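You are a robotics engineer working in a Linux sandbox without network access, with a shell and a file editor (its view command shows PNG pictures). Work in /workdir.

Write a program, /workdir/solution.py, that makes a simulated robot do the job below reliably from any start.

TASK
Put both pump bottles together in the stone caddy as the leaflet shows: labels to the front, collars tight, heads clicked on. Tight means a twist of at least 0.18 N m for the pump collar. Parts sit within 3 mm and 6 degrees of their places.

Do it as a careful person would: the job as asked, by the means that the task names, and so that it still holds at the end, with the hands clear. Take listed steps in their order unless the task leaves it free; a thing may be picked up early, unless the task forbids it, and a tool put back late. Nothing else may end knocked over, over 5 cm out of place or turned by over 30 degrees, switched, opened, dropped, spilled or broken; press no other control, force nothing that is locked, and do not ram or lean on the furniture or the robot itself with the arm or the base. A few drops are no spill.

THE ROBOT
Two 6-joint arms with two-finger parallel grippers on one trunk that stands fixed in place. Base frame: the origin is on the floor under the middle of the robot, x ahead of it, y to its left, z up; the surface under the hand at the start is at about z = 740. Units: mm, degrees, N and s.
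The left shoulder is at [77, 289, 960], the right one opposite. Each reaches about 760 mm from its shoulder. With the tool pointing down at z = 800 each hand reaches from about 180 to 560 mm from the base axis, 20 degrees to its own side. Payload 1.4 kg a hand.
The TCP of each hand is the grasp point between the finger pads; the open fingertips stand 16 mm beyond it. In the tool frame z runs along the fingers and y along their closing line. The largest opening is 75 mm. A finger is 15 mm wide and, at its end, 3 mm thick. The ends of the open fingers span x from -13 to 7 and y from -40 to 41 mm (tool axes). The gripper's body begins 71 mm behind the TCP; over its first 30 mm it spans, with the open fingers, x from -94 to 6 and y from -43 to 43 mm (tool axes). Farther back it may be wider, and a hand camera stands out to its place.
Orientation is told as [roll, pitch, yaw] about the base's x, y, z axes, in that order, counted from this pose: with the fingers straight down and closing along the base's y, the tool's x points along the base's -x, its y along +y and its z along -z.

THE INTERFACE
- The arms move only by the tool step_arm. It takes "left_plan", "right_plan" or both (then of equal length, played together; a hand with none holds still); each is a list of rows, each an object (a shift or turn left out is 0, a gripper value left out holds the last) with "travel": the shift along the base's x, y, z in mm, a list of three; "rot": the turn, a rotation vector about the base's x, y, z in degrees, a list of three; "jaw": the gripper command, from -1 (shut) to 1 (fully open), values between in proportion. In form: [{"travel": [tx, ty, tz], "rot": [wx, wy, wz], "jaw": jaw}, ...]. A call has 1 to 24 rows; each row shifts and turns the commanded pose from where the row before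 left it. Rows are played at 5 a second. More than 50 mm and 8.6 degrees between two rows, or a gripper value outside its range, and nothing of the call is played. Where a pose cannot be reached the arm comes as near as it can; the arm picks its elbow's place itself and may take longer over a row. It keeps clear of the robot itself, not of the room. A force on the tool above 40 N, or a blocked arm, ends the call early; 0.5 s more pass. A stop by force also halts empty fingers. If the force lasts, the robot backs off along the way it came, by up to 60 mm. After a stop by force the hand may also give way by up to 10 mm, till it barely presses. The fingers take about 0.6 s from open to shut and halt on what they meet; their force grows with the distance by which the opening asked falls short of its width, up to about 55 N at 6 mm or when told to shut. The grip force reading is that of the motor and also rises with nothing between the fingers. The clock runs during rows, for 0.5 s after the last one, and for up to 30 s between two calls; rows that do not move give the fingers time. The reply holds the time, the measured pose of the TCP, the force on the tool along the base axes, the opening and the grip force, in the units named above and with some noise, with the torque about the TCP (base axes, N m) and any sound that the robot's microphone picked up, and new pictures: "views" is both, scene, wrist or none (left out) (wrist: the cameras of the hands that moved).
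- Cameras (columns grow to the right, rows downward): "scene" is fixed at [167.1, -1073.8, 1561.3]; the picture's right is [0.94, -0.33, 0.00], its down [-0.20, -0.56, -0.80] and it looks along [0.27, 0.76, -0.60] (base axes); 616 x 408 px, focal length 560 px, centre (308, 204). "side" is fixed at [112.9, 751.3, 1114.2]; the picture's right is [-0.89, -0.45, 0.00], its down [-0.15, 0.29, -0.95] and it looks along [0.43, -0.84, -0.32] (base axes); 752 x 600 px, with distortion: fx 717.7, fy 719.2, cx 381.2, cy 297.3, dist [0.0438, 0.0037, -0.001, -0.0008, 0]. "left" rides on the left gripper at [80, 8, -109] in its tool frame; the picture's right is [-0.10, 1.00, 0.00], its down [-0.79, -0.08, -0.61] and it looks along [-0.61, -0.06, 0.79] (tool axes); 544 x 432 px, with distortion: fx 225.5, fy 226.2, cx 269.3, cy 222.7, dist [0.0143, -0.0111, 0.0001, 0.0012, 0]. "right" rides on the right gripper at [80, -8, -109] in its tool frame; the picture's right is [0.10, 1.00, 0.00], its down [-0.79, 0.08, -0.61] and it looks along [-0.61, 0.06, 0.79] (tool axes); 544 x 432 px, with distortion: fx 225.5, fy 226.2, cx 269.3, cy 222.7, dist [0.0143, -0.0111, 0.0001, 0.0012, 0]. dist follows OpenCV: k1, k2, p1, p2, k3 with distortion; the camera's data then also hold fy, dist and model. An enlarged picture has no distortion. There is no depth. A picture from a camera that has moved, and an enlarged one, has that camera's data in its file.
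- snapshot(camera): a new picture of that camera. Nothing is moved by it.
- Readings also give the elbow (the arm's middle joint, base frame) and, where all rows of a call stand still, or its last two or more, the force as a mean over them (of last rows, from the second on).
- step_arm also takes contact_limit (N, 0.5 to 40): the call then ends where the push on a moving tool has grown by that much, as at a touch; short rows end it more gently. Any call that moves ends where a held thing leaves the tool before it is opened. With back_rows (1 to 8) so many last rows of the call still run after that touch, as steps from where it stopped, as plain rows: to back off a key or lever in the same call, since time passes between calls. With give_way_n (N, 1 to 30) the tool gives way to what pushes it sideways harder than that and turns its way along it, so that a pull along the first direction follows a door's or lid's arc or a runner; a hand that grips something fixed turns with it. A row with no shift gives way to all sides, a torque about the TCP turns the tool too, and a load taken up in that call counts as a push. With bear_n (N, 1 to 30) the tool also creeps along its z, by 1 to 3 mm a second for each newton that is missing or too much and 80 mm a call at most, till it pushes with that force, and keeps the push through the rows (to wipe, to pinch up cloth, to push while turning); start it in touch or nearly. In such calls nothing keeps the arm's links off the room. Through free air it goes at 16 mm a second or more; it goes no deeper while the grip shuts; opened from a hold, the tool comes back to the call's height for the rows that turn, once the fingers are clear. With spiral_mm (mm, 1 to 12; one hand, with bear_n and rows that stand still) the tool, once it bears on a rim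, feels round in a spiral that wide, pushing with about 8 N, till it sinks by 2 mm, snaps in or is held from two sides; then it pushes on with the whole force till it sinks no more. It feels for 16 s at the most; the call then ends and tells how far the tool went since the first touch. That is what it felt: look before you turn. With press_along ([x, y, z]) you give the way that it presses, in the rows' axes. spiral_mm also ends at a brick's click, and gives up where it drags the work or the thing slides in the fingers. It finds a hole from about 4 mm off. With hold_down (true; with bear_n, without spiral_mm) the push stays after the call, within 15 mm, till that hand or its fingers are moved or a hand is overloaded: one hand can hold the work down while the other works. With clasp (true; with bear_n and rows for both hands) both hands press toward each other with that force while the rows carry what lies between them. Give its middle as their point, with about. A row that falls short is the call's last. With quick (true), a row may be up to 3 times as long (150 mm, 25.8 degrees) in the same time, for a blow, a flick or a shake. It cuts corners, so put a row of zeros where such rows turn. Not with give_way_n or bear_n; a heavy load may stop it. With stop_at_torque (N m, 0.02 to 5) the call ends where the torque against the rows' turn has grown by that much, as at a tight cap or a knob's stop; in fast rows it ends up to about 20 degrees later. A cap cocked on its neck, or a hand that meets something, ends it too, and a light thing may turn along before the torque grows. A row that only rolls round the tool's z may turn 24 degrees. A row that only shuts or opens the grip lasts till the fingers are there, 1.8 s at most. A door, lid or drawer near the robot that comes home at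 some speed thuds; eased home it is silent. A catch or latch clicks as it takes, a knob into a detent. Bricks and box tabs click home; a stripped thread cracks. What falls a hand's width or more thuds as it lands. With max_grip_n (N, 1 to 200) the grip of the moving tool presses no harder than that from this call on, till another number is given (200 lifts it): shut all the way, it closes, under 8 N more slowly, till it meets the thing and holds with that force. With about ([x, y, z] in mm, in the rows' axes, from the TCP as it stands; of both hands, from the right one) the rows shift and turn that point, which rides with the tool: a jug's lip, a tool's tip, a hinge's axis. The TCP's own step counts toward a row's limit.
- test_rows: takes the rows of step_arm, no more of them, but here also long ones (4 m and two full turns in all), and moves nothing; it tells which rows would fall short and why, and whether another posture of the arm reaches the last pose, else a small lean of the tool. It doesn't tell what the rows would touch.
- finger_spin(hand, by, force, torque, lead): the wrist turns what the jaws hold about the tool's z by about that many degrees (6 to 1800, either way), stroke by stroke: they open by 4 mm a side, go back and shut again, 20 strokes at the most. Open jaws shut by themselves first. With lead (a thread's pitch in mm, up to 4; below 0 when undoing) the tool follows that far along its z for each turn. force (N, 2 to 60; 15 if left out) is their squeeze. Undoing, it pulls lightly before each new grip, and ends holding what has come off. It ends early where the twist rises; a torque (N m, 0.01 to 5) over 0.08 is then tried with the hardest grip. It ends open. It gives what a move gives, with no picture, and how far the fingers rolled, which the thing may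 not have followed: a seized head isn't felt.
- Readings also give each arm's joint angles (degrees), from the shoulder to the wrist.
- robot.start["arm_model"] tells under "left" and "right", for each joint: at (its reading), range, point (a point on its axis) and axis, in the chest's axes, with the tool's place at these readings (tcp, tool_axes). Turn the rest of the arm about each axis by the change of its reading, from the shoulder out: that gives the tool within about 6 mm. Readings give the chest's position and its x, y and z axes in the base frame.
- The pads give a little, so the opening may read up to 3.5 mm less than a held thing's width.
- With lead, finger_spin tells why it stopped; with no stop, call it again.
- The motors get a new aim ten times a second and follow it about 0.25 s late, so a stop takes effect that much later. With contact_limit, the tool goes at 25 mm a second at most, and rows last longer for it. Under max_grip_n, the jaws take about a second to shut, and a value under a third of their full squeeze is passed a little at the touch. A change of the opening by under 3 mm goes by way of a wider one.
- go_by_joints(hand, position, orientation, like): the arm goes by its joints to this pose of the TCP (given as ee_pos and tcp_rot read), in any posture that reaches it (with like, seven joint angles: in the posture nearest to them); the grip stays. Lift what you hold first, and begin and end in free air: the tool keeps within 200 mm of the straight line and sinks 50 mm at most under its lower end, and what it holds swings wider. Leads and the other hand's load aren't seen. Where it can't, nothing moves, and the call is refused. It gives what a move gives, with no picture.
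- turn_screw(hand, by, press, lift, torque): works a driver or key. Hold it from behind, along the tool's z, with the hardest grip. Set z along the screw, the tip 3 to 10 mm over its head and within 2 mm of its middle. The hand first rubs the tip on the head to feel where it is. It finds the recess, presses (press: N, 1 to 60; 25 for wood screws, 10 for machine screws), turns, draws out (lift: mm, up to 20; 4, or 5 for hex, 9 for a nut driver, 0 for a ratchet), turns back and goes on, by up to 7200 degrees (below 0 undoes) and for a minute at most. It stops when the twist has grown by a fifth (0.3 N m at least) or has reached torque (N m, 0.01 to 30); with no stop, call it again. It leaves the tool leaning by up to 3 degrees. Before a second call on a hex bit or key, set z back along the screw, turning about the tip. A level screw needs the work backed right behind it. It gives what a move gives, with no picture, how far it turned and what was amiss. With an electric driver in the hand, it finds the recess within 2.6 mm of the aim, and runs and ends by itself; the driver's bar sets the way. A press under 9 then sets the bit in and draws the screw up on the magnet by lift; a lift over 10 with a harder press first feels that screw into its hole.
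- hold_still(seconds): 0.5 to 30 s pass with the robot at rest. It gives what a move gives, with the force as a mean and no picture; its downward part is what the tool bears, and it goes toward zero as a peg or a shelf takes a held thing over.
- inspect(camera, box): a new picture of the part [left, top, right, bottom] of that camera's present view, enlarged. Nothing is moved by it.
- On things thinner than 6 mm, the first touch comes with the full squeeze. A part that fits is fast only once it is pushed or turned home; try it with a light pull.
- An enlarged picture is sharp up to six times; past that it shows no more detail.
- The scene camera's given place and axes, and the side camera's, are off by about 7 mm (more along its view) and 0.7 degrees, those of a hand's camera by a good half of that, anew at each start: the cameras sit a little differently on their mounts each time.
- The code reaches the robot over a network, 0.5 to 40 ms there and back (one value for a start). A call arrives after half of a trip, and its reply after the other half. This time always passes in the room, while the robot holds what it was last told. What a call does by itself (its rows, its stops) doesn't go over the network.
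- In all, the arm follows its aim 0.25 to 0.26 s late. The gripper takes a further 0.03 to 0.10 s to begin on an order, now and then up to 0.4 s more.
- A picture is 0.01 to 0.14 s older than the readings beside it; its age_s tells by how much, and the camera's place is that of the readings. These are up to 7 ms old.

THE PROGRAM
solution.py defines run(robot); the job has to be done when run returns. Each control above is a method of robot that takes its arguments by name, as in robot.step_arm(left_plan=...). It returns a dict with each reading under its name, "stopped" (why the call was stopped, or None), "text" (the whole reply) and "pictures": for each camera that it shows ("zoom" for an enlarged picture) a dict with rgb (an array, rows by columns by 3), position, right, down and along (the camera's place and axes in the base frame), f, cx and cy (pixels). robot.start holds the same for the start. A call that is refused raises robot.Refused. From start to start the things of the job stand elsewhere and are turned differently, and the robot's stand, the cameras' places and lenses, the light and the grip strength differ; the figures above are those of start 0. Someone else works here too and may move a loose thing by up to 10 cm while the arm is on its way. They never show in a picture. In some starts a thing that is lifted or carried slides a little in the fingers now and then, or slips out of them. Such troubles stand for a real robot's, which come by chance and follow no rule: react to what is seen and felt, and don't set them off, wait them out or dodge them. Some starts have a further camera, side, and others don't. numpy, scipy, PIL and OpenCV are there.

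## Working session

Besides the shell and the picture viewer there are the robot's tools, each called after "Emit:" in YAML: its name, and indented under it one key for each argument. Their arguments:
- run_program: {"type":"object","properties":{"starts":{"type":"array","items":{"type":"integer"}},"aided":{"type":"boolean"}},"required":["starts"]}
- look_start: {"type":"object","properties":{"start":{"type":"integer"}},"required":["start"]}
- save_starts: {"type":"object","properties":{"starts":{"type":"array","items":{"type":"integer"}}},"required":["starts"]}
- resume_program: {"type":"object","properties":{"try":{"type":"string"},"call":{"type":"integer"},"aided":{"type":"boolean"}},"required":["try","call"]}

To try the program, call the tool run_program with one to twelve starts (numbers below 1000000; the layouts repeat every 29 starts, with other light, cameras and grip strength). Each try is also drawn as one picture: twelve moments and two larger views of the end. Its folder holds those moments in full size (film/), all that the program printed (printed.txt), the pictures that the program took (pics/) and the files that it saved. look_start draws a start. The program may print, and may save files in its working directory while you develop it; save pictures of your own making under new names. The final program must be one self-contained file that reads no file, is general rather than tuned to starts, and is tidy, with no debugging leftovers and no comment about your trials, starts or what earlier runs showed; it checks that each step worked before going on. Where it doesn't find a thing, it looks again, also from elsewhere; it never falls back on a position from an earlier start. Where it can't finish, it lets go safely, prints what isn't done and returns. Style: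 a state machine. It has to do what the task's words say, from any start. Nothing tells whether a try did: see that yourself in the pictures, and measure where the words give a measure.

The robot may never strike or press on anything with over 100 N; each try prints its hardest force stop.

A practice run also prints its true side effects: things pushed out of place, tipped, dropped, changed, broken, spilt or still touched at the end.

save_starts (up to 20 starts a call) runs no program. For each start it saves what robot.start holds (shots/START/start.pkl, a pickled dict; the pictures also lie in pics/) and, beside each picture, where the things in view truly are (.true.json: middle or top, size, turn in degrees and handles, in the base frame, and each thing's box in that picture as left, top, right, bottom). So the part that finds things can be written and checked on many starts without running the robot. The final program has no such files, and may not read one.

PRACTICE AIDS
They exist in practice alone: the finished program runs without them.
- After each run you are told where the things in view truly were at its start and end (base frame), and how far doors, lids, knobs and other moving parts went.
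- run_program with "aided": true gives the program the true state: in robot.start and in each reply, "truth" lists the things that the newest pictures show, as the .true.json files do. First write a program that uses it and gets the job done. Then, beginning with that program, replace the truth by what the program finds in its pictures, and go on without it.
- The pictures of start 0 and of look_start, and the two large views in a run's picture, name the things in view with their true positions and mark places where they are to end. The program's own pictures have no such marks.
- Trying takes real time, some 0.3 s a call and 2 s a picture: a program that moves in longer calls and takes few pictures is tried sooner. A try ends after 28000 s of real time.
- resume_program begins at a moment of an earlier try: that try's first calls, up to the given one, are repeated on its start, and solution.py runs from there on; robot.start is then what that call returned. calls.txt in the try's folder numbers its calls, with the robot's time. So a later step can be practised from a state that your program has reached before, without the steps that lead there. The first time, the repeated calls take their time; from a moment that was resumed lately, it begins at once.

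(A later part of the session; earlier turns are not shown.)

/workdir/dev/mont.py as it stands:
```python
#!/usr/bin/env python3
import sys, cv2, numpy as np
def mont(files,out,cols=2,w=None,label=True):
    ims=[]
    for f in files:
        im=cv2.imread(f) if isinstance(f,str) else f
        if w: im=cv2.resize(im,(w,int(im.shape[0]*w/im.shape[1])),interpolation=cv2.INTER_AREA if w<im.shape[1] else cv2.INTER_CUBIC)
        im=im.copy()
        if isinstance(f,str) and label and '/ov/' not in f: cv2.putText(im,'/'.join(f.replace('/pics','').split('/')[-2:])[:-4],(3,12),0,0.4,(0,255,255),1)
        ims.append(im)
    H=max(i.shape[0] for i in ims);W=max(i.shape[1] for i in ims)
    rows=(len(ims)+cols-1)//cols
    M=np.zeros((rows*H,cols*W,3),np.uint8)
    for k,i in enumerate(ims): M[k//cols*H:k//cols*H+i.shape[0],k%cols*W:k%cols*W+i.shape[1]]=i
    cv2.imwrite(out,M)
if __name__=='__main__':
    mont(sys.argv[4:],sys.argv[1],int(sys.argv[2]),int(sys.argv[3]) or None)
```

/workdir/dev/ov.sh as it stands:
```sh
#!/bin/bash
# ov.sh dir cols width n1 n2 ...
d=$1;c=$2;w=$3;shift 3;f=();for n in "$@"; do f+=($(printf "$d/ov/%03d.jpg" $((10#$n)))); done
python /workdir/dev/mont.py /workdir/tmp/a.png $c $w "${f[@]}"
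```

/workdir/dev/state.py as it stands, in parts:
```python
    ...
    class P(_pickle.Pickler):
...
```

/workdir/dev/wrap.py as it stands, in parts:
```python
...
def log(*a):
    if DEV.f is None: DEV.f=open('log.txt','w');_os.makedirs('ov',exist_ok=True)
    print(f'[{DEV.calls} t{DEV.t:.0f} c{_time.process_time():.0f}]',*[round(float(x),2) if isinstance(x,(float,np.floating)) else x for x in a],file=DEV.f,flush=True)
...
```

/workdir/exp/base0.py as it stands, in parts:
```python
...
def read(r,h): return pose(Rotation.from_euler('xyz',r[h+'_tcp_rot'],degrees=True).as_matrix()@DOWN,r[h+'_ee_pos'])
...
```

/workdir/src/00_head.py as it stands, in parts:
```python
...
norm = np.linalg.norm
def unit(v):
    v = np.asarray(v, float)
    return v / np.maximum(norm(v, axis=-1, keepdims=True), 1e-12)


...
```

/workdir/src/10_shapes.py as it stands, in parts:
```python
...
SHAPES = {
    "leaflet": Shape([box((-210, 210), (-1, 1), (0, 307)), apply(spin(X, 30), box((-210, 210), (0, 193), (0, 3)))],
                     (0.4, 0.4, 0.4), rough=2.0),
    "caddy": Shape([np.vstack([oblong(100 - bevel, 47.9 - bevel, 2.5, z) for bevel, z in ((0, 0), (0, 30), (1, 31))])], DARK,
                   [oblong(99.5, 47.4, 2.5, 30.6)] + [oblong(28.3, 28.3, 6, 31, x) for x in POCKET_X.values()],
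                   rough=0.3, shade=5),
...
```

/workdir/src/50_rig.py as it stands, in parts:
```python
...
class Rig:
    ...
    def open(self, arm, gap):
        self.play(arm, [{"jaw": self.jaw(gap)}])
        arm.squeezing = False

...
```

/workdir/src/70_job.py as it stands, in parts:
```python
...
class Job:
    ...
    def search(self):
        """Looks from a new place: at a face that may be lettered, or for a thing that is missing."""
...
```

```bash
cd /workdir; mkdir -p old/v5; cp src/* old/v5/; W=220 dev/L 030_start38 'MOVE|SETBACK|SEAT|stop' | tail -40
```

```text
[1325 t1436 c323] right 1 rows [0 0 0] {'max_grip_n': 55} -> [ 462.3 -377.2 757.1] F [-0.6 2.2 5.5] T [-0.05, 0.11, -0.04] gap 32.3 57.0 | stops so far: 1, the hardest at 40 N
[1326 t1437 c323] right 4 rows [ 2.1 0.1 41.1] -> [ 461.4 -376.6 794.4] F [-0.3 0.2 -3.8] T [-0.01, -0.03, 0.05] gap 32.3 57.6 | stops so far: 1, the hardest at 40 N
[1328 t1438 c323] right 1 rows [-1.3 0.5 0.7] -> [ 460.2 -376.4 794.9] F [ 2.8 0.1 -2.1] T [-0.02, 0.0, -0.05] gap 32.3 56.4 | stops so far: 1, the hardest at 40 N
[1330 t1440 c323] right 3 rows [ 0.2 0.3 -31.5] -> [ 460.7 -376.5 763.3] F [-1.9 0.7 1.7] T [0.06, 0.05, 0.0] gap 32.3 57.3 | stops so far: 1, the hardest at 40 N
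[1332 t1441 c324] right 3 rows [-0.4 0.7 -7.5] -> [ 460.8 -376. 757.7] F [-1.4 -0.9 3. ] T [0.05, 0.1, 0.03] gap 32.3 57.5 | stops so far: 1, the hardest at 40 N
[1333 t1442 c324] right 1 rows [0 0 0] -> [ 461.3 -375.1 757.2] F [-2.1 -0.6 1.2] T [0.04, -0.03, 0.04] gap 42.4 0.2 | stops so far: 1, the hardest at 40 N
[1334 t1443 c324] right 4 rows [ 0.9 -0.1 41.2] -> [ 460.1 -374.3 798. ] F [ 0.8 -1.1 -3.2] T [0.08, -0.01, 0.02] gap 42.4 0.0 | stops so far: 1, the hardest at 40 N
[1335 t1443 c327] MOVE head green right hold 1 cost 22.84 final False lean -156.0 from [ 469. -392. 753.] to [ 460. -383.] pick [ -9. 38. 109. 15. 17. 47.]
[1336 t1449 c327] right 9 rows [ 5.8 -5.5 -0.9] -> [ 467.6 -382.2 796.8] F [-4.3 0.6 1. ] T [-0.06, -0.01, 0.0] gap 44.3 0.0 | stops so far: 1, the hardest at 40 N
[1338 t1450 c327] right 2 rows [ -2.5 -0.4 -12.3] -> [ 465. -381.4 785.3] F [-1.2 -0.3 1.5] T [0.04, 0.02, 0.01] gap 44.3 0.1 | stops so far: 1, the hardest at 40 N
[1340 t1451 c327] right 2 rows [-0.2 0.4 -8.4] -> [ 465.5 -381.2 776.8] F [0.5 0.9 1.3] T [0.01, 0.04, 0.0] gap 44.3 0.1 | stops so far: 1, the hardest at 40 N
[1341 t1452 c327] right 1 rows [-0.5 0.1 -0.1] -> [ 464.8 -381.5 776.5] F [ 1.5 -0.6 0.3] T [0.04, 0.04, -0.05] gap 44.3 0.1 | stops so far: 1, the hardest at 40 N
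[1342 t1453 c327] right 3 rows [ -0.2 0.2 -17. ] -> [ 464.1 -381.2 759.8] F [-0.7 0.4 1.2] T [-0.04, 0.02, 0.0] gap 44.3 0.1 | stops so far: 1, the hardest at 40 N
[1344 t1454 c328] right 1 rows [-0. -0.3 -3.1] -> [ 463.9 -381.1 758. ] F [-0.9 0.6 5.3] T [0.11, -0.04, 0.02] gap 44.3 0.1 | stops so far: 1, the hardest at 40 N
[1345 t1455 c328] right 1 rows [ 0.1 -0.1 -0.6] -> [ 463.9 -381. 757.8] F [-0.4 0.8 6.9] T [0.11, -0.06, 0.02] gap 44.3 0.0 | stops so far: 1, the hardest at 40 N
[1346 t1457 c328] right 1 rows [0 0 0] {'max_grip_n': 55} -> [ 464.5 -380.9 757.7] F [-2.1 1.2 7.9] T [0.05, -0.01, -0.04] gap 32.4 57.3 | stops so far: 1, the hardest at 40 N
[1347 t1458 c328] right 4 rows [ 0.5 0.2 40.6] -> [ 463.7 -380.7 794. ] F [ 0.7 0.1 -2.4] T [0.02, 0.01, -0.04] gap 32.4 56.9 | stops so far: 1, the hardest at 40 N
[1349 t1459 c328] right 1 rows [-1.2 1.1 2.6] -> [ 463.5 -379.9 797.7] F [ 3. 0.2 -0.6] T [-0.02, -0.01, -0.02] gap 32.4 57.1 | stops so far: 1, the hardest at 40 N
[1351 t1460 c329] right 4 rows [ -0.9 0.8 -33. ] -> [ 461.3 -378.8 766.5] F [1.8 0. 0.6] T [0.06, 0.07, 0.03] gap 32.4 56.6 | stops so far: 1, the hardest at 40 N
[1352 t1461 c329] right 1 rows [ 0.3 0. -1. ] -> [ 462.5 -379.3 765.7] F [-2.2 -0.1 0.6] T [0.02, -0.01, 0.03] gap 32.4 56.9 | stops so far: 1, the hardest at 40 N
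[1354 t1462 c329] right 3 rows [ 0. -0.1 -8.7] -> [ 462.3 -379.1 758.9] F [-0.5 0.8 9.4] T [0.1, 0.15, 0.02] gap 32.4 57.1 | stops so far: 1, the hardest at 40 N
[1355 t1463 c329] right 1 rows [0 0 0] -> [ 462.3 -379.5 758.3] F [-1.5 0.5 6.1] T [0.11, -0.03, 0.01] gap 42.5 0.0 | stops so far: 1, the hardest at 40 N
[1356 t1464 c329] right 4 rows [ 0.4 -0.2 42.2] -> [ 462.6 -379.6 796.1] F [ 1. -0.5 -1.7] T [-0.01, -0.06, 0.02] gap 42.4 0.1 | stops so far: 1, the hardest at 40 N
[1357 t1464 c332] MOVE head green right hold 1 cost 23.33 final False lean -156.0 from [ 468. -393. 753.] to [ 460. -383.] pick [ -9. 38. 109. 15. 17. 46.]
[1358 t1469 c332] right 3 rows [ 2.8 -1.2 0.7] -> [ 465.4 -380.1 798.7] F [-2.5 0.8 1. ] T [-0.02, 0.02, -0.03] gap 44.7 0.1 | stops so far: 1, the hardest at 40 N
[1360 t1470 c332] right 2 rows [ -0.6 0. -12.8] -> [ 465.4 -381. 785.9] F [-4.3 1. 0.6] T [-0.02, -0.02, 0.06] gap 44.7 0.0 | stops so far: 1, the hardest at 40 N
[1362 t1471 c332] right 2 rows [-0.3 0.4 -8.5] -> [ 465.1 -380.7 777.4] F [-1.7 0.7 0.9] T [0.01, -0.01, -0.01] gap 44.7 0.0 | stops so far: 1, the hardest at 40 N
[1363 t1472 c332] right 3 rows [ -0.2 0.2 -17.3] -> [ 464.2 -380.2 760.9] F [-0.3 -0.7 1.1] T [0.0, 0.03, -0.02] gap 44.7 0.2 | stops so far: 1, the hardest at 40 N
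[1365 t1474 c333] right 1 rows [ 0.7 0.2 -3.6] -> [ 464.7 -379.7 758.4] F [-4.3 1. 6.6] T [0.13, -0.13, 0.06] gap 44.5 0.0 | stops so far: 1, the hardest at 40 N
[1366 t1475 c333] right 1 rows [ 0.2 -0.1 -0.7] -> [ 464.6 -379.8 758. ] F [0. 0.3 9.4] T [0.2, -0.11, 0.04] gap 44.5 0.0 | stops so far: 1, the hardest at 40 N
[1367 t1476 c333] right 1 rows [0 0 0] {'max_grip_n': 55} -> [ 466.2 -380.4 758.1] F [-1.9 0.2 6.6] T [-0.04, 0.1, -0.02] gap 32.3 56.3 | stops so far: 1, the hardest at 40 N
[1368 t1477 c333] right 4 rows [ 1.3 -0.5 40.9] -> [ 466.7 -380.6 794.6] F [-1. 0.9 -1.5] T [0.02, -0.04, 0.0] gap 32.3 56.9 | stops so far: 1, the hardest at 40 N
[1370 t1478 c334] right 1 rows [-3.9 1.2 1.9] -> [ 464.1 -379.7 797. ] F [ 2.8 -0.3 -1.7] T [-0.03, 0.02, 0.02] gap 32.3 56.6 | stops so far: 1, the hardest at 40 N
[1372 t1480 c334] right 4 rows [ -0.5 0.2 -32.9] -> [ 462.8 -379. 766.5] F [-1. 0.8 0.9] T [0.02, 0.0, -0.06] gap 32.3 56.9 | stops so far: 1, the hardest at 40 N
[1373 t1480 c334] right 1 rows [-0. -0.1 -1. ] -> [ 462.6 -379.4 764.7] F [1.4 0.5 0.3] T [0.02, 0.01, -0.04] gap 32.3 56.9 | stops so far: 1, the hardest at 40 N
[1375 t1482 c334] right 3 rows [ 0.2 -0.2 -8.3] -> [ 462.3 -380.7 759.2] F [-0.9 -0.6 8.1] T [0.07, 0.18, -0.05] gap 32.3 56.5 | stops so far: 1, the hardest at 40 N
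[1376 t1482 c334] right 1 rows [0 0 0] -> [ 463.2 -380.4 758.2] F [-0.3 -0.6 6.8] T [0.12, -0.02, 0.05] gap 42.2 0.1 | stops so far: 1, the hardest at 40 N
[1377 t1484 c334] right 4 rows [ 0.6 -0.7 42.3] -> [ 463.3 -379.2 797.1] F [ 0. -0.3 -2.1] T [0.02, -0.01, 0.06] gap 42.5 0.1 | stops so far: 1, the hardest at 40 N
[1379 t1487 c335] right 9 rows [-228.6 48.4 205.1] -> [ 234.4 -330.8 1004.6] F [ 1.3 -0.3 0.1] T [0.02, -0.04, -0.03] gap 42.5 0.1 | stops so far: 1, the hardest at 40 N
[1380 t1488 c335] left 1 rows [-0.2 0. 0. ] -> [ 234.9 330.1 1002.5] F [-0.1 -0.3 0.6] T [0.03, 0.0, 0.0] gap 46.7 0.1 | stops so far: 1, the hardest at 40 N
```

```bash
cd /workdir; sed -i 's/s\/ +\/ \/g/s\/stops so far: [0-9]+, the hardest at [0-9]+ N\/\/; s\/ +\/ \/g/' dev/L; W=170 dev/L 030_start38 'MOVE (head|collar)|SETBACK|SEAT (head|collar)|STOP|stopped' | head -22
```

```text
[321 t342 c96] MOVE collar amber right hold 0 cost 0.66 final True lean 18.0 from [403. 4. 755.] to [521. -87.] pick [43. 48. 87. 32. 13. 52.]
[350 t376 c99] SEAT collar [ -0.2 -0.2 101.6 -1. 0.3 -170.2] tilt 0.72 False
[388 t472 c100] right 23 rows [-0.5 10.1 -1.8] {'stop_at_torque': 0.3} -> [512. -82.5 867.6] F [-2.8 -1.9 0. ] T [0.03, 0.01, -0.01] gap 40.9 25.9 STOP stopped in row 15 
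[392 t479 c100] right 16 rows [-2.4 1.2 0.4] {'stop_at_torque': 0.35} -> [516.8 -90.7 868.1] F [-5.9 -0.7 0.1] T [0.02, 0.01, -0.01] gap 40.9 27.6 STOP stopped in row 5 (
[398 t483 c101] SEAT collar [ -0.2 -0.3 95.6 -0.5 -0. -169.8] tilt 0.31 True
[398 t483 c102] MOVE collar green right hold 0 cost 0.67 final True lean 24.0 from [442. 104. 755.] to [ 513. -191.] pick [49. 66. 52. 42. 15. 44.]
[400 t487 c102] SETBACK approach the collar is not where it was
[414 t490 c105] MOVE collar green right hold 0 cost 1.28 final True lean 36.0 from [501. 132. 755.] to [ 513. -191.] pick [ 42. 68. 53. 22. -14. -15.]
[443 t525 c107] SEAT collar [ 0. 0.1 101.4 0.5 0.3 10.1] tilt 0.58 False
[486 t624 c108] right 24 rows [-0.3 6.6 -0.8] {'stop_at_torque': 0.3} -> [ 507.6 -190. 868.9] F [-2.3 -0.5 -0.6] T [0.0, 0.02, 0.0] gap 41.2 27.5 STOP stopped in row 14 (
[492 t632 c108] right 16 rows [-1.6 0.5 -0.6] {'stop_at_torque': 0.35} -> [ 511.5 -190.9 868.4] F [-0.5 -0.6 -0.4] T [-0.01, -0.01, 0.01] gap 40.9 26.6 STOP stopped in ro
[498 t636 c109] SEAT collar [-0.1 0.3 95.5 1. 0.5 9.3] tilt 1.13 True
[498 t636 c109] MOVE head amber left hold 0 cost 0.34 final True lean 42.0 from [581. 286. 752.] to [520. -88.] pick [ -1. 44. 104. -14. 3. 3.]
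[533 t670 c111] SEAT head [ -0.3 -0.3 145.5 1.4 -0.4 0.4] tilt 1.46 True
[533 t670 c111] MOVE head green left hold 0 cost 4.19 final True lean 54.0 from [476. 188. 752.] to [ 513. -191.] pick [-1. 52. 89. 43. 54. 98.]
[580 t730 c118] SETBACK confirm the head is not seen in its place
[600 t735 c126] MOVE head green right hold 1 cost 22.82 final False lean -156.0 from [ 484. -441. 753.] to [ 459. -384.] pick [-15. 40. 105. 14. 13. 36.]
[624 t763 c131] MOVE head green right hold 1 cost 22.87 final False lean -156.0 from [ 467. -393. 753.] to [ 459. -384.] pick [ -9. 36. 112. 13. 16. 43.]
[645 t783 c137] MOVE head green right hold 1 cost 22.98 final False lean -156.0 from [ 467. -392. 753.] to [ 459. -384.] pick [ -9. 36. 112. 13. 16. 43.]
[667 t803 c141] MOVE head green right hold 1 cost 23.35 final False lean -156.0 from [ 467. -392. 753.] to [ 459. -384.] pick [ -9. 36. 112. 12. 15. 42.]
[689 t823 c145] MOVE head green right hold 1 cost 22.92 final False lean -156.0 from [ 467. -393. 753.] to [ 459. -384.] pick [ -9. 36. 112. 12. 15. 42.]
[710 t841 c150] MOVE head green right hold 1 cost 23.27 final False lean -132.0 from [ 466. -393. 753.] to [ 459. -384.] pick [ -1. 34. 131. -21. 35. 41.]
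```

```bash
cd /workdir; W=230 dev/R 030_start38 541 576 | grep -v " at \["; dev/R 030_start38 541 576 ' at \[' | grep -E 'head|piston' | cut -c1-100
```

```text
[541 t681 c112] left 1 rows [0 0 0] {'max_grip_n': 55} -> [475.7 183.2 760.6] F [0.4 0.8 0.2] T [0.02, 0.02, 0.0] gap 32.5 56.8 
[542 t682 c112] left 4 rows [-0.3 0.4 39.9] -> [475. 183.7 798.3] F [ 0.1 -0.7 -1.9] T [-0.03, 0.0, 0.01] gap 32.6 56.4 
[543 t682 c112] fit 427 left head m0.79 s0.59 x1 step [-0.5 -0.7 0.7 -3.4 1.9 -0.7] scale 8.6
[543 t682 c112] == carry
[544 t687 c113] left 19 rows [ 24.9 -379.7 165.3] -> [ 500.2 -196.2 965.4] F [-6.7 7.9 -1.4] T [-0.06, -0.01, 0.05] gap 32.6 57.6 
[545 t687 c113] fit 428 left head m0.81 s0.56 x0 step [ 0.1 0.3 -0.1 -0.6 0.5 -0.6] scale 8.8
[545 t687 c113] == insert
[546 t689 c113] left 3 rows [-2. 0.9 -4. ] -> [ 497.7 -194.1 960. ] F [ 6.5 -9. 1.1] T [0.1, 0.04, -0.07] gap 32.6 56.9 
[547 t689 c113] fit 429 left green m0.00 s0.00 x0 step [0. 0. 0. 0. 0. 0.] scale 5.1
[547 t689 c113] fit 430 left piston m0.99 s0.55 x3 step [ 0.9 -1.6 1.3 -0.2 0.1 0.3] scale 4.8
[547 t689 c113] fit 431 left head m0.75 s0.62 x0 step [ 0.2 0.1 0.1 0.4 -0.3 0. ] scale 5.0
[547 t689 c113] fit 432 left barrel m0.00 s0.00 x0 step [0. 0. 0. 0. 0. 0.] scale 4.9
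[548 t690 c113] left 1 rows [ 1. -1.9 -1.7] -> [ 499.7 -196.3 960. ] F [-2.4 4.1 -0.8] T [0.0, -0.01, -0.04] gap 32.6 57.6 
[549 t690 c113] left 1 rows [-0.3 -0.1 -0.6] -> [ 500.5 -196.9 960.2] F [-3.8 3.9 -0.2] T [-0.06, -0.02, -0.03] gap 32.6 56.7 
[550 t691 c113] left 1 rows [-0.7 0.2 -0.7] -> [ 498.8 -196.2 956. ] F [ 4.3 -4.5 0.9] T [0.03, 0.03, 0.0] gap 32.6 57.3 
[551 t692 c113] left 1 rows [ 0. -0.1 1. ] -> [ 498.9 -196.4 958. ] F [-4.5 6.8 -1.5] T [-0.05, -0.02, 0.03] gap 32.6 56.7 
[552 t693 c113] left 1 rows [-0.1 -0.2 -5.8] -> [ 498.4 -195.7 952.2] F [ 7. -8. 0.4] T [0.07, 0.07, 0.03] gap 32.6 57.5 
[553 t693 c113] fit 433 left green m0.00 s0.00 x0 step [0. 0. 0. 0. 0. 0.] scale 6.0
[553 t693 c113] fit 434 left piston m0.94 s0.53 x0 step [ 0.6 -0.4 -0.1 -0.1 0.1 0.1] scale 5.7
[553 t693 c113] fit 435 left head m0.76 s0.61 x0 step [ 0.1 0.1 0. 0.1 -0.1 -0.1] scale 5.9
[553 t693 c113] fit 436 left barrel m0.00 s0.00 x0 step [0. 0. 0. 0. 0. 0.] scale 5.9
[554 t693 c113] fit 437 side green m0.00 s0.00 x0 step [0. 0. 0. 0. 0. 0.] scale 5.3
[554 t693 c113] fit 438 side piston m0.93 s0.50 x0 step [ 1.1 1.9 -0.8 -0. -0. -0.5] scale 5.5
[554 t693 c113] fit 439 side head m0.87 s0.52 x3 step [-1.7 -0.1 -0.6 0.7 -0.2 1.7] scale 5.6
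[554 t693 c113] fit 440 side barrel m0.00 s0.00 x0 step [0. 0. 0. 0. 0. 0.] scale 5.3
[555 t694 c113] left 2 rows [ 1.7 -1.2 -2.9] -> [ 500.1 -197.6 952.1] F [-5.3 4.8 -1.5] T [-0.05, -0.05, 0.03] gap 32.6 56.6 
[556 t695 c113] left 1 rows [ 0.1 0.1 -1.1] -> [ 499.6 -197.6 950.5] F [ 4.9 -7.2 0.8] T [0.09, 0.05, 0.02] gap 32.6 57.0 
[557 t695 c113] left 1 rows [ 0.3 0.1 -0.5] -> [ 500. -198.1 950. ] F [-3.8 3.4 -1.3] T [-0.06, -0.01, 0.03] gap 32.6 57.1 
[558 t698 c113] left 12 rows [ -2.7 3.1 -16.1] -> [ 501.5 -199.3 944.2] F [-1.8 1.9 2.6] T [-0.01, 0.0, 0.01] gap 32.6 56.9 
[558 t698 c113] == press
[559 t699 c113] left 2 rows [ 2.8 -3. 10.6] -> [ 501.6 -199.1 946. ] F [ 0.2 -0.2 0.8] T [-0.04, -0.04, -0.01] gap 32.6 56.7 
[560 t701 c113] left 5 rows [ -4.7 5.1 -12.6] -> [ 500.3 -198.7 943.8] F [ 1.1 -1.9 3.6] T [0.03, 0.06, -0.02] gap 32.6 57.1 
[561 t702 c114] left 5 rows [ -3.8 4. -12.6] -> [ 502.1 -199.3 942.3] F [ 0.8 -1. 6.9] T [0.1, 0.03, 0.0] gap 32.6 56.8 
[562 t704 c114] left 4 rows [ -4.1 4.3 -12.1] -> [ 502. -199.9 940.4] F [-2.3 3. 8.9] T [0.12, 0.07, 0.01] gap 32.6 57.1 
[563 t705 c114] left 5 rows [ -4.2 4.6 -12.1] -> [ 503. -199.2 938.2] F [-1.5 0.2 13.5] T [0.17, 0.13, 0.09] gap 32.6 57.5 
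[564 t707 c114] left 5 rows [ -4.5 4.7 -12.1] -> [ 503.4 -200. 936.4] F [-0.3 1.5 16.7] T [0.22, 0.13, 0.01] gap 32.6 56.9 
[565 t708 c114] left 5 rows [ -4.7 5.1 -11.7] -> [ 502.7 -200.5 932.5] F [-3.6 4.3 19.2] T [0.17, 0.11, -0.01] gap 32.6 57.1 
[566 t710 c114] left 5 rows [ -4.7 5.1 -13.1] -> [ 504.1 -201.1 929.1] F [-5. 3.7 22.5] T [0.23, 0.12, 0.07] gap 32.6 57.5 
[567 t711 c114] left 5 rows [ -5.3 5.6 -12.7] -> [ 502. -201.3 923.7] F [-2.1 1.7 25.6] T [0.3, 0.21, 0.05] gap 32.6 57.2 
[568 t713 c114] left 5 rows [ -5. 5.7 -13.8] -> [ 504.3 -202.8 921.5] F [-4.2 4.1 28.1] T [0.22, 0.1, 0.04] gap 32.6 56.9 
[569 t714 c114] left 5 rows [ -6.1 6.8 -11.5] -> [ 506.4 -205.3 920.1] F [-1.9 -1.6 30.2] T [0.24, 0.13, 0.07] gap 32.6 57.2 
[570 t718 c114] left 15 rows [ 47.1 -51.8 100. ] -> [ 506.7 -203.4 936. ] F [ 3.7 -5.3 3.9] T [0.06, 0.05, 0.05] gap 32.7 56.9 
[571 t719 c114] left 1 rows [0 0 0] -> [ 507.1 -204.4 937.7] F [-2.4 3.4 0. ] T [-0.05, -0.05, -0.03] gap 46.7 0.1 left hand out of reach, approached as far as the arm can: row 1 (row 1: the arm can't take that pose from this post
[572 t721 c114] left 5 rows [ 7.7 -4.3 57.9] -> [ 508.7 -202.8 975.7] F [-0.6 1.1 -1.1] T [-0.07, -0.04, 0.03] gap 46.7 0.0 
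[572 t721 c114] == confirm
[575 t721 c114] fit 441 left green m0.00 s0.00 x0 step [0. 0. 0. 0. 0. 0.] scale 8.2
[575 t721 c114] fit 442 scene green m0.77 s0.13 x0 step [ 0.2 0. -0.1 0. 0. -0. ] scale 2.3
[575 t721 c114] fit 443 side green m0.00 s0.00 x0 step [0. 0. 0. 0. 0. 0.] scale 5.3
[575 t721 c114] fit 444 left head m0.33 s1.00 x9 step [ 2. -1.5 -2.9 -2.4 -0.1 -0.3] scale 7.3
[575 t721 c114] fit 445 scene head m0.00 s0.02 x0 step [0. 0. 0. 0. 0. 0.] scale 2.5
[575 t721 c114] fit 446 side head m0.00 s1.00 x0 step [-0.7 0.5 0.4 2.2 0.2 3.2] scale 5.6
[575 t721 c114] fit 447 left head m0.33 s1.00 x9 step [ 2. -1.5 -2.9 -2.4 -0.1 -0.3] scale 7.3
[575 t721 c114] fit 448 scene head m0.00 s0.02 x0 step [0. 0. 0. 0. 0. 0.] scale 2.5
[575 t721 c114] fit 449 side head m0.00 s1.00 x0 step [-0.7 0.5 0.4 2.2 0.2 3.2] scale 5.6
[575 t721 c114] fit 450 left head m0.15 s1.00 x2 step [-0.4 -0.7 1.1 0.3 0.4 3.2] scale 7.3
[575 t721 c114] fit 451 scene head m0.00 s0.02 x0 step [0. 0. 0. 0. 0. 0.] scale 2.5
[575 t721 c114] fit 452 side head m0.00 s1.00 x0 step [-0.7 0.5 0.4 2.2 0.2 3.2] scale 5.6
[575 t721 c115] fit 453 left head m0.26 s1.00 x4 step [ 0.3 -0.9 2.2 -0.5 0.3 2. ] scale 7.2
[575 t721 c115] fit 454 scene head m0.00 s0.00 x0 step [0. 0. 0. 0. 0. 0.] scale 2.5
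[575 t721 c115] fit 455 side head m0.00 s1.00 x0 step [-0.6 0.5 0.4 2.3 0.2 3. ] scale 5.6
[575 t721 c115] fit 456 left head m0.25 s1.00 x2 step [ 0.4 -0.8 -0.7 0.7 0. 1.6] scale 7.2
[575 t721 c115] fit 457 scene head m0.00 s0.00 x0 step [0. 0. 0. 0. 0. 0.] scale 2.5
[575 t721 c115] fit 458 side head m0.06 s0.86 x1 step [-0.4 0.3 1.3 0.1 -0.2 0.3] scale 5.6
[575 t721 c115] fit 459 left head m0.33 s1.00 x9 step [ 2. -1.5 -2.9 -2.4 -0.1 -0.3] scale 7.3
[575 t721 c115] fit 460 scene head m0.00 s0.02 x0 step [0. 0. 0. 0. 0. 0.] scale 2.5
[575 t721 c115] fit 461 side head m0.00 s1.00 x0 step [-0.7 0.5 0.4 2.2 0.2 3.2] scale 5.6
[575 t721 c115] fit 462 left head m0.33 s1.00 x9 step [ 2. -1.5 -2.9 -2.4 -0.1 -0.3] scale 7.3
[575 t721 c115] fit 463 scene head m0.00 s0.02 x0 step [0. 0. 0. 0. 0. 0.] scale 2.5
[575 t721 c115] fit 464 side head m0.00 s1.00 x0 step [-0.7 0.5 0.4 2.2 0.2 3.2] scale 5.6
[576 t726 c115] left 17 rows [-274. 533.6 26.5] -> [ 235.1 330.7 1002.1] F [2.8 0.3 0.7] T [0.04, 0.02, 0.08] gap 46.7 0.1 
[543 t682 c112] head at [475.2 188.7 790.4] tilt 4.0 yaw -156.7
[545 t687 c113] head at [ 502.3 -189.7 938.2] tilt 4.6 yaw -94.9
[547 t689 c113] piston at [ 513.1 -191.5 880.9] tilt 0.0 yaw -3.3
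[547 t689 c113] head at [ 501.3 -188.1 930.3] tilt 0.5 yaw -93.1
[553 t693 c113] piston at [ 513.4 -191.7 880.9] tilt 0.0 yaw -3.2
[553 t693 c113] head at [ 501.3 -189.5 923.1] tilt 0.3 yaw -92.9
[554 t693 c113] piston at [ 513.3 -191.6 880.9] tilt 0.0 yaw -3.7
[554 t693 c113] head at [ 500.3 -189.3 923. ] tilt 0.7 yaw -91.3
```

```bash
cd /workdir; dev/ov.sh runs/030_start38 4 400 425 426 427 428 435 439 444 446; W=170 dev/R 030_start38 533 540 | grep -v " at \["; W=250 dev/L 030_start38 "STOP" | grep -v torque
```

```text
[533 t670 c110] fit 416 left amber m0.00 s0.00 x0 step [0. 0. 0. 0. 0. 0.] scale 5.4
[533 t670 c110] fit 417 scene amber m0.78 s0.14 x0 step [-0.4 -0.3 0.6 -0. -0. -0. ] scale 2.4
[533 t670 c111] fit 418 side amber m0.00 s0.00 x0 step [0. 0. 0. 0. 0. 0.] scale 4.9
[533 t670 c111] fit 419 left head m0.97 s0.90 x2 step [-0.6 -0.2 0.5 2.1 -0.4 0.4] scale 6.5
[533 t670 c111] fit 420 scene head m1.00 s0.20 x0 step [-0.1 -0.4 0.1 0.5 -0.3 -0.2] scale 2.6
[533 t670 c111] fit 421 side head m0.95 s1.00 x2 step [ 0.2 -0.7 1.2 1.4 -0.4 -0.8] scale 5.1
[533 t670 c111] fit 422 left head m0.97 s0.90 x2 step [-0.6 -0.2 0.5 2.1 -0.4 0.4] scale 6.5
[533 t670 c111] fit 423 scene head m1.00 s0.21 x0 step [ 0.3 -0. -0.4 -0.1 0.1 -0.1] scale 2.6
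[533 t670 c111] fit 424 side head m0.95 s1.00 x2 step [ 1.3 -1.3 1.3 -0.4 -0.2 -0.6] scale 5.1
[533 t670 c111] SEAT head [ -0.3 -0.3 145.5 1.4 -0.4 0.4] tilt 1.46 True
[533 t670 c111] == choose
[533 t670 c111] MOVE head green left hold 0 cost 4.19 final True lean 54.0 from [476. 188. 752.] to [ 513. -191.] pick [-1. 52. 89. 43. 54. 98.]
[533 t670 c111] == approach
[534 t676 c111] left 20 rows [ -33.8 278.2 -171.3] -> [478.2 184. 801.1] F [ 0.3 -0.1 0.3] T [0.03, 0.04, 0.0] gap 48.3 0.1 
[535 t676 c111] fit 425 left head m0.97 s1.00 x1 step [-0.6 -1.9 -1.4 -0.4 0.2 0.5] scale 7.7
[536 t676 c111] left 2 rows [ -1.2 0.9 -12.5] -> [475.6 183.8 789.8] F [ 1.2 -0.3 1. ] T [0.01, 0.04, -0.01] gap 48.3 0.0 
[537 t678 c111] left 3 rows [ 0.3 -0. -25.2] -> [475.8 183.8 765.3] F [-2.4 -0.6 2.2] T [0.0, 0.02, -0.03] gap 48.3 0.1 
[538 t678 c111] fit 426 left head m0.88 s0.73 x1 step [ 0.4 0.5 -0.6 -0.1 0.1 0.3] scale 9.2
[539 t680 c112] left 1 rows [ 0.1 -0.6 -3.8] -> [475.2 183.3 761.1] F [-2. -0.5 1.1] T [-0.01, -0.02, 0.0] gap 48.3 0.1 
[540 t680 c112] left 1 rows [ 0.4 0. -0.1] -> [475.7 182.8 760.2] F [-5.6 -0.2 2. ] T [-0.04, 0.0, -0.02] gap 48.3 0.1 
[540 t680 c112] == grasp
[1112 t1231 c264] right 1 rows [0 0 0] -> [ 462.1 -380.5 758.8] F [1.5 1. 2.2] T [0.05, -0.02, 0.01] gap 42.5 0.2 STOP stopped in row 1 (right hand): the force on the tool passed its limit at 40 N (the readings are from after the stop); the commanded
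```

View /workdir/tmp/a.png

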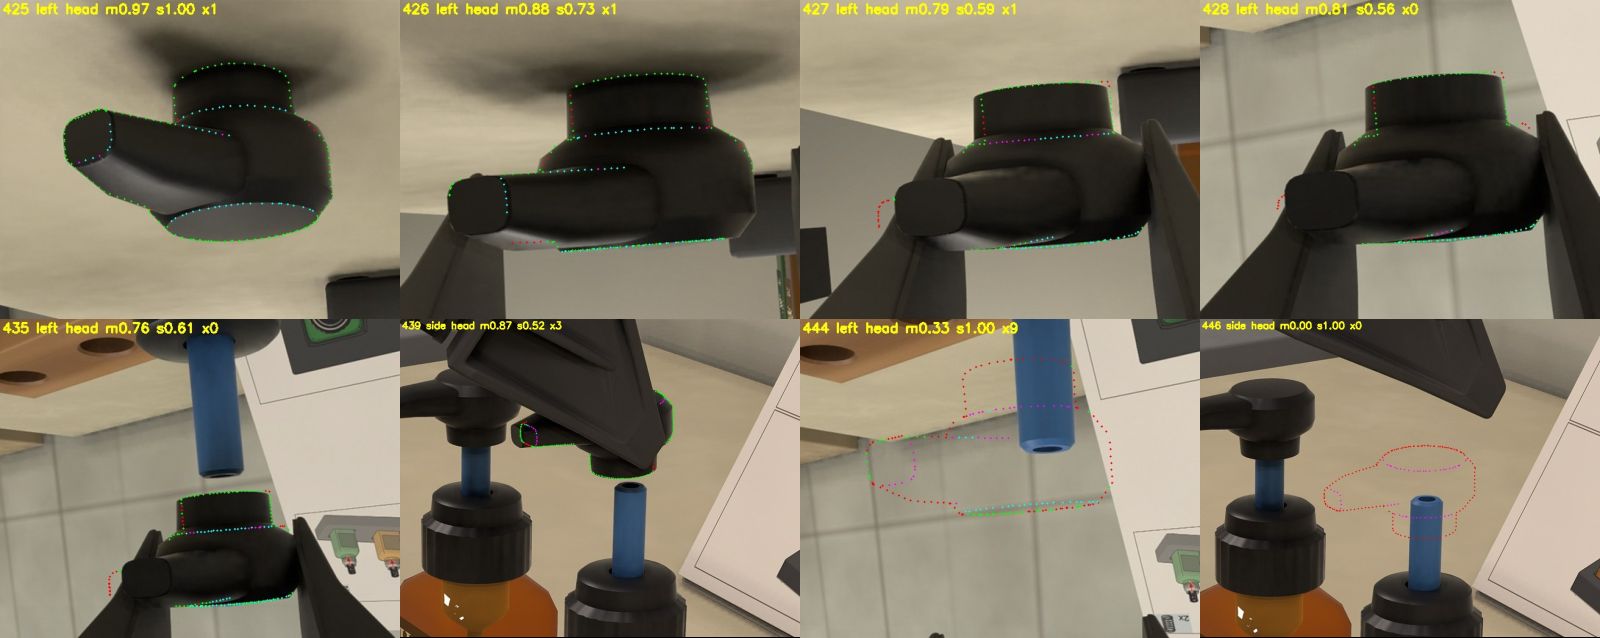

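```bash
cd /workdir; cat > tmp/press.py <<'E'
import re,glob,sys
for d in sum((sorted(glob.glob(f'runs/{r}_start*/log.txt')) for r in sys.argv[1:]),[]):
    L=open(d).read().split('\n')
    for i,l in enumerate(L):
        if 'MOVE head' in l: lean=re.search(r'lean (\S+)',l).group(1)
        if '== press' in l:
            rows=lambda ls:[(float(m.group(1).split()[2]),float(m.group(2).split()[2]),'snap' in x) for x in ls for m in [re.search(r'-> \[(.*?)\] F \[(.*?)\]',x)] if m]
            b=rows(L[i-25:i]);j=next(k for k in range(i+1,len(L)) if '==' in L[k]);a=rows(L[i:j])
            if len(b)<2 or 'max_grip' in ''.join(L[i-5:i]): print(d.split('/')[1][9:],'re');continue
            z=b[-2][0];print(d.split('/')[1][9:],'L'+lean[:-2],' '.join(f'{z-p:.1f}/{f:.0f}'+'*'*s for p,f,s in b[-1:]+a[:-2]))
E
python tmp/press.py 029 030
```

```text
14 L24 8.4/5 7.5/2 9.3/2 11.5/5 14.8/9 18.9/12* 16.2/1
14 L18 6.9/4 6.4/-1 7.3/2 9.7/3 12.1/9 16.1/11* 14.0/4
20 L48 8.0/1 7.5/-1 8.5/3 10.2/4 12.5/6 17.1/8* 15.1/1
20 re
20 L24 5.3/10 4.4/2 4.8/5 5.1/9 6.0/10 6.3/16 6.9/21 8.2/22 11.2/25 17.0/20* 15.2/4
21 L24 7.6/4 6.1/-2 7.5/3 9.4/8 11.1/9 15.5/8* 13.7/-1
21 L48 7.1/2 6.3/1 8.0/3 9.9/7 11.5/10 15.9/9* 14.1/2
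22 L36 6.8/4 6.3/-2 7.9/6 10.1/4 13.5/9 17.3/11* 14.1/5
22 L18 6.8/4 6.5/2 7.7/5 9.8/7 13.0/6* 12.0/-1
23 L48 4.9/2 4.7/-1 6.4/2 8.6/7 11.4/9 16.5/12* 12.4/1
23 L36 6.8/0 5.9/1 7.6/4 10.0/4 13.1/8 17.0/12* 14.1/4
24 L54 6.8/2 5.7/-0 7.7/2 10.7/6 13.5/9 18.9/10* 14.9/2
24 L42 7.9/3 7.4/3 8.4/2 10.7/4 12.4/9 17.2/9* 14.7/3
26 L36 6.6/2 6.2/-2 7.2/4 9.6/4 12.5/8 17.2/12* 14.0/2
26 L24 5.7/2 4.8/2 5.9/3 8.3/3 10.6/7 15.1/9* 12.9/2
27 L24 5.9/4 5.4/-1 6.2/0 7.7/6 10.1/10 14.7/8* 12.7/-0
27 L24 7.7/5 7.0/-1 9.1/1 10.8/8 13.2/9 17.3/10* 15.2/6
28 L48 5.5/3 5.2/1 8.0/4 10.5/6 13.1/10 18.0/10* 14.5/0
28 re
28 L48 6.3/2 5.4/-1 7.7/0 10.1/4 13.2/10 17.9/12* 14.5/3
29 L30 7.4/4 6.8/2 8.3/3 11.1/4 15.7/8* 14.5/1
29 L42 5.8/3 4.3/1 5.7/0 8.2/4 11.2/7 16.6/10* 12.9/2
30 L42 6.8/4 5.8/4 8.4/1 11.2/8 16.0/6* 13.2/4
30 L42 8.0/0 7.6/2 9.0/4 11.0/6 14.2/8 17.9/14* 15.1/3
31 L36 5.4/2 2.7/-2 4.9/2 7.9/5 10.6/6 15.6/10* 13.0/-2
31 L24 8.9/4 8.5/1 9.2/4 10.9/5 15.4/8* 14.2/3
32 L24 7.5/3 7.1/1 8.1/4 9.7/7 13.5/8 16.3/15* 14.8/3
32 L42 6.5/4 5.7/0 6.9/2 9.2/4 11.3/8 15.8/9* 13.7/1
33 L48 7.9/3 6.6/3 9.2/3 11.5/8 15.3/9 19.7/14* 14.7/3
33 L48 8.3/2 7.4/1 9.7/5 12.1/7 14.4/10 19.6/11* 16.2/-0
34 L48 8.5/3 7.3/1 9.3/3 11.9/7 14.6/9 19.6/10* 15.9/1
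34 L48 6.7/3 5.6/-1 7.8/4 10.7/3 13.0/6 18.4/11* 15.1/-0
36 L48 6.7/3 5.7/1 7.3/2 10.0/6 12.6/9 18.1/10* 14.1/2
36 L12 7.2/3 7.3/-2 8.5/7 9.9/8 13.2/6* 12.4/1
38 L42 6.2/4 5.3/-1 6.9/4 10.3/4 14.5/9* 11.6/-1
38 L54 5.8/3 4.0/1 6.2/4 7.7/7 9.6/9 11.8/14 13.6/17 17.5/19 20.9/22 26.3/26 28.5/28 29.9/30 14.0/4
39 L48 5.6/3 4.5/0 6.7/1 9.3/5 11.7/9 17.0/12* 12.7/2
39 L42 7.7/1 6.5/2 9.2/1 11.8/8 17.2/9* 15.0/1
40 L24 7.9/6 7.8/3 8.5/5 10.1/8 14.2/7* 13.6/6
40 L48 6.8/1 5.1/0 7.5/-0 10.2/4 12.8/6 17.9/10* 14.0/5
49 L42 6.9/4 6.3/0 7.5/3 9.5/7 13.3/7 16.5/11* 14.2/4
49 L24 6.9/4 6.9/2 7.7/4 9.2/6 11.7/9 14.7/11* 14.0/6
54 L42 6.8/-0 5.6/-0 7.3/2 9.4/3 12.2/7 17.3/10* 14.2/1
54 L24 6.9/3 6.3/0 7.1/3 9.1/5 11.1/8 15.6/10* 14.1/3
```

```bash
cd /workdir; grep -H -E "SETBACK" runs/02[2-9]_start*/log.txt runs/030_start*/log.txt | grep -v "not where it was" | sed -E 's/runs\/|\/log.txt//g' | cut -c1-200 | awk -F: '{c[$1]++; if(c[$1]<=3) print}'; export OMP_NUM_THREADS=1; cat > tmp/s.py <<'E'
from dev.lib import *
for kind in ('head','collar','piston','barrel','amber'):
    s=SHAPES[kind];r=np.random.default_rng(0).uniform(s.points.min(0),s.points.max(0),(100000,3))
    ins=np.any([((r@so.planes[:,:3].T+so.planes[:,3])<0).all(1) for so in s.solids],0);c=r[ins].mean(0)
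    d=unit(np.random.default_rng(1).normal(size=(1500,3)));P=s.points-c
    for i in range(900):
        sup=P[(d@P.T).argmax(1)];g=sup-(sup*d).sum(1,keepdims=True)*d;d=unit(d-0.02*(1-i/905)*unit(g))
    if kind!='head': d=np.c_[norm(d[:,:2],axis=1),d[:,2]]
    cl=[]
    for x in d:
        for k in cl:
            if norm(k[0]-x)<.06: k[1]+=1;break
        else: cl.append([x,1])
    print(kind,c.round(1),[(k[0].round(3).tolist(),k[1]//15,round((P@(k[0] if kind=='head' else np.r_[k[0][0],0,k[0][1]])).max(),1)) for k in cl if k[1]>8])
E
python -m tmp.s
```

```text
023_start7:[116 t91 c27] SETBACK approach the barrel is not between the fingers
023_start9:[83 t52 c24] SETBACK set_down the right arm does not reach
023_start9:[93 t54 c26] SETBACK carry there is no place for the spring in this grip
023_start9:[103 t58 c27] SETBACK carry there is no place for the spring in this grip
024_start0:[227 t212 c33] SETBACK insert the spring is not seen where it should be
024_start16:[133 t94 c28] SETBACK confirm the amber does not sit right
024_start16:[174 t128 c31] SETBACK confirm the amber does not sit right
024_start16:[212 t156 c34] SETBACK confirm the amber does not sit right
024_start3:[72 t42 c23] SETBACK approach the barrel is not between the fingers
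024_start4:[221 t203 c34] SETBACK approach the barrel is not between the fingers
024_start4:[304 t287 c41] SETBACK insert the spring is not seen where it should be
024_start4:[318 t293 c42] SETBACK insert the spring is not seen where it should be
024_start5:[597 t647 c88] SETBACK carry there is no place for the spring in this grip
024_start6:[276 t267 c35] SETBACK insert the spring is not seen where it should be
024_start6:[293 t275 c38] SETBACK insert the spring is not seen where it should be
025_start15:[145 t128 c33] SETBACK grasp the fingers did not close on the stand
025_start15:[164 t140 c35] SETBACK grasp the fingers did not close on the stand
025_start15:[185 t154 c38] SETBACK grasp the right arm was stopped: stopped in row 4 (right hand): the held thing left the tool; the commanded pose is now the measured one
025_start16:[381 t387 c69] SETBACK insert the collar does not go in
025_start17:[165 t154 c36] SETBACK carry the right arm was stopped: stopped in row 2 (right hand): the held thing left the tool; the commanded pose is now the measured one
025_start17:[213 t195 c42] SETBACK approach the right arm was stopped: stopped in row 3 (right hand): the force on the tool passed its limit at 40 N (the readings are from after the stop); the command
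025_start18:[130 t94 c35] SETBACK grasp the fingers did not close on the stand
025_start18:[239 t199 c45] SETBACK carry the right arm was stopped: stopped in row 7 (right hand): the held thing left the tool; the commanded pose is now the measured one
025_start8:[184 t174 c37] SETBACK confirm the barrel does not sit right
026_start14:[394 t455 c62] SETBACK approach the right hand was held back
026_start14:[434 t494 c65] SETBACK tighten the right hand was held back
026_start14:[446 t498 c66] SETBACK tighten the right hand was held back
026_start6:[151 t125 c28] SETBACK carry the right arm was stopped: stopped in row 8 (right hand): the held thing left the tool; the commanded pose is now the measured one
026_start8:[150 t127 c26] SETBACK insert the green does not go in
026_start8:[457 t528 c69] SETBACK approach the right hand was held back
030_start32:[94 t85 c33] SETBACK insert the left arm does not reach
030_start32:[115 t93 c36] SETBACK insert the caddy is not seen where it should be
030_start34:[383 t436 c100] SETBACK tighten the collar is not seen where it should be
030_start38:[580 t730 c118] SETBACK confirm the head is not seen in its place
head [ 0.  -3.6 15.1] [([-0.0, -0.0, 1.0], 33, np.float64(9.9)), ([-0.945, -0.328, 0.0], 8, np.float64(15.9)), ([-0.833, -0.338, -0.438], 14, np.float64(15.1)), ([0.833, -0.338, -0.438], 15, np.float64(15.0)), ([0.945, -0.328, -0.0], 8, np.float64(15.8)), ([0.038, -0.477, -0.878], 4, np.float64(16.7)), ([0.0, 0.0, -1.0], 9, np.float64(15.1)), ([0.21, 0.874, -0.438], 0, np.float64(19.4)), ([-0.038, -0.477, -0.878], 1, np.float64(16.7)), ([-0.21, 0.874, -0.438], 0, np.float64(19.4))]
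collar [ 0.  -0.  13.5] [([0.926, 0.377], 18, np.float64(21.0)), ([0.0, 1.0], 18, np.float64(15.8)), ([1.0, -0.011], 39, np.float64(20.6)), ([0.0, -1.0], 23, np.float64(13.5))]
piston [-0.  -0.  19.1] [([0.994, 0.107], 93, np.float64(8.6)), ([0.0, -1.0], 5, np.float64(19.1)), ([0.0, 1.0], 0, np.float64(28.9))]
barrel [ 0.  -0.1 80.6] [([0.995, -0.104], 95, np.float64(14.7)), ([0.0, 1.0], 4, np.float64(25.4))]
amber [ 0.  -0.1 48. ] [([1.0, -0.0], 90, np.float64(25.0)), ([0.0, -1.0], 7, np.float64(48.0)), ([0.0, 1.0], 1, np.float64(60.0))]
```

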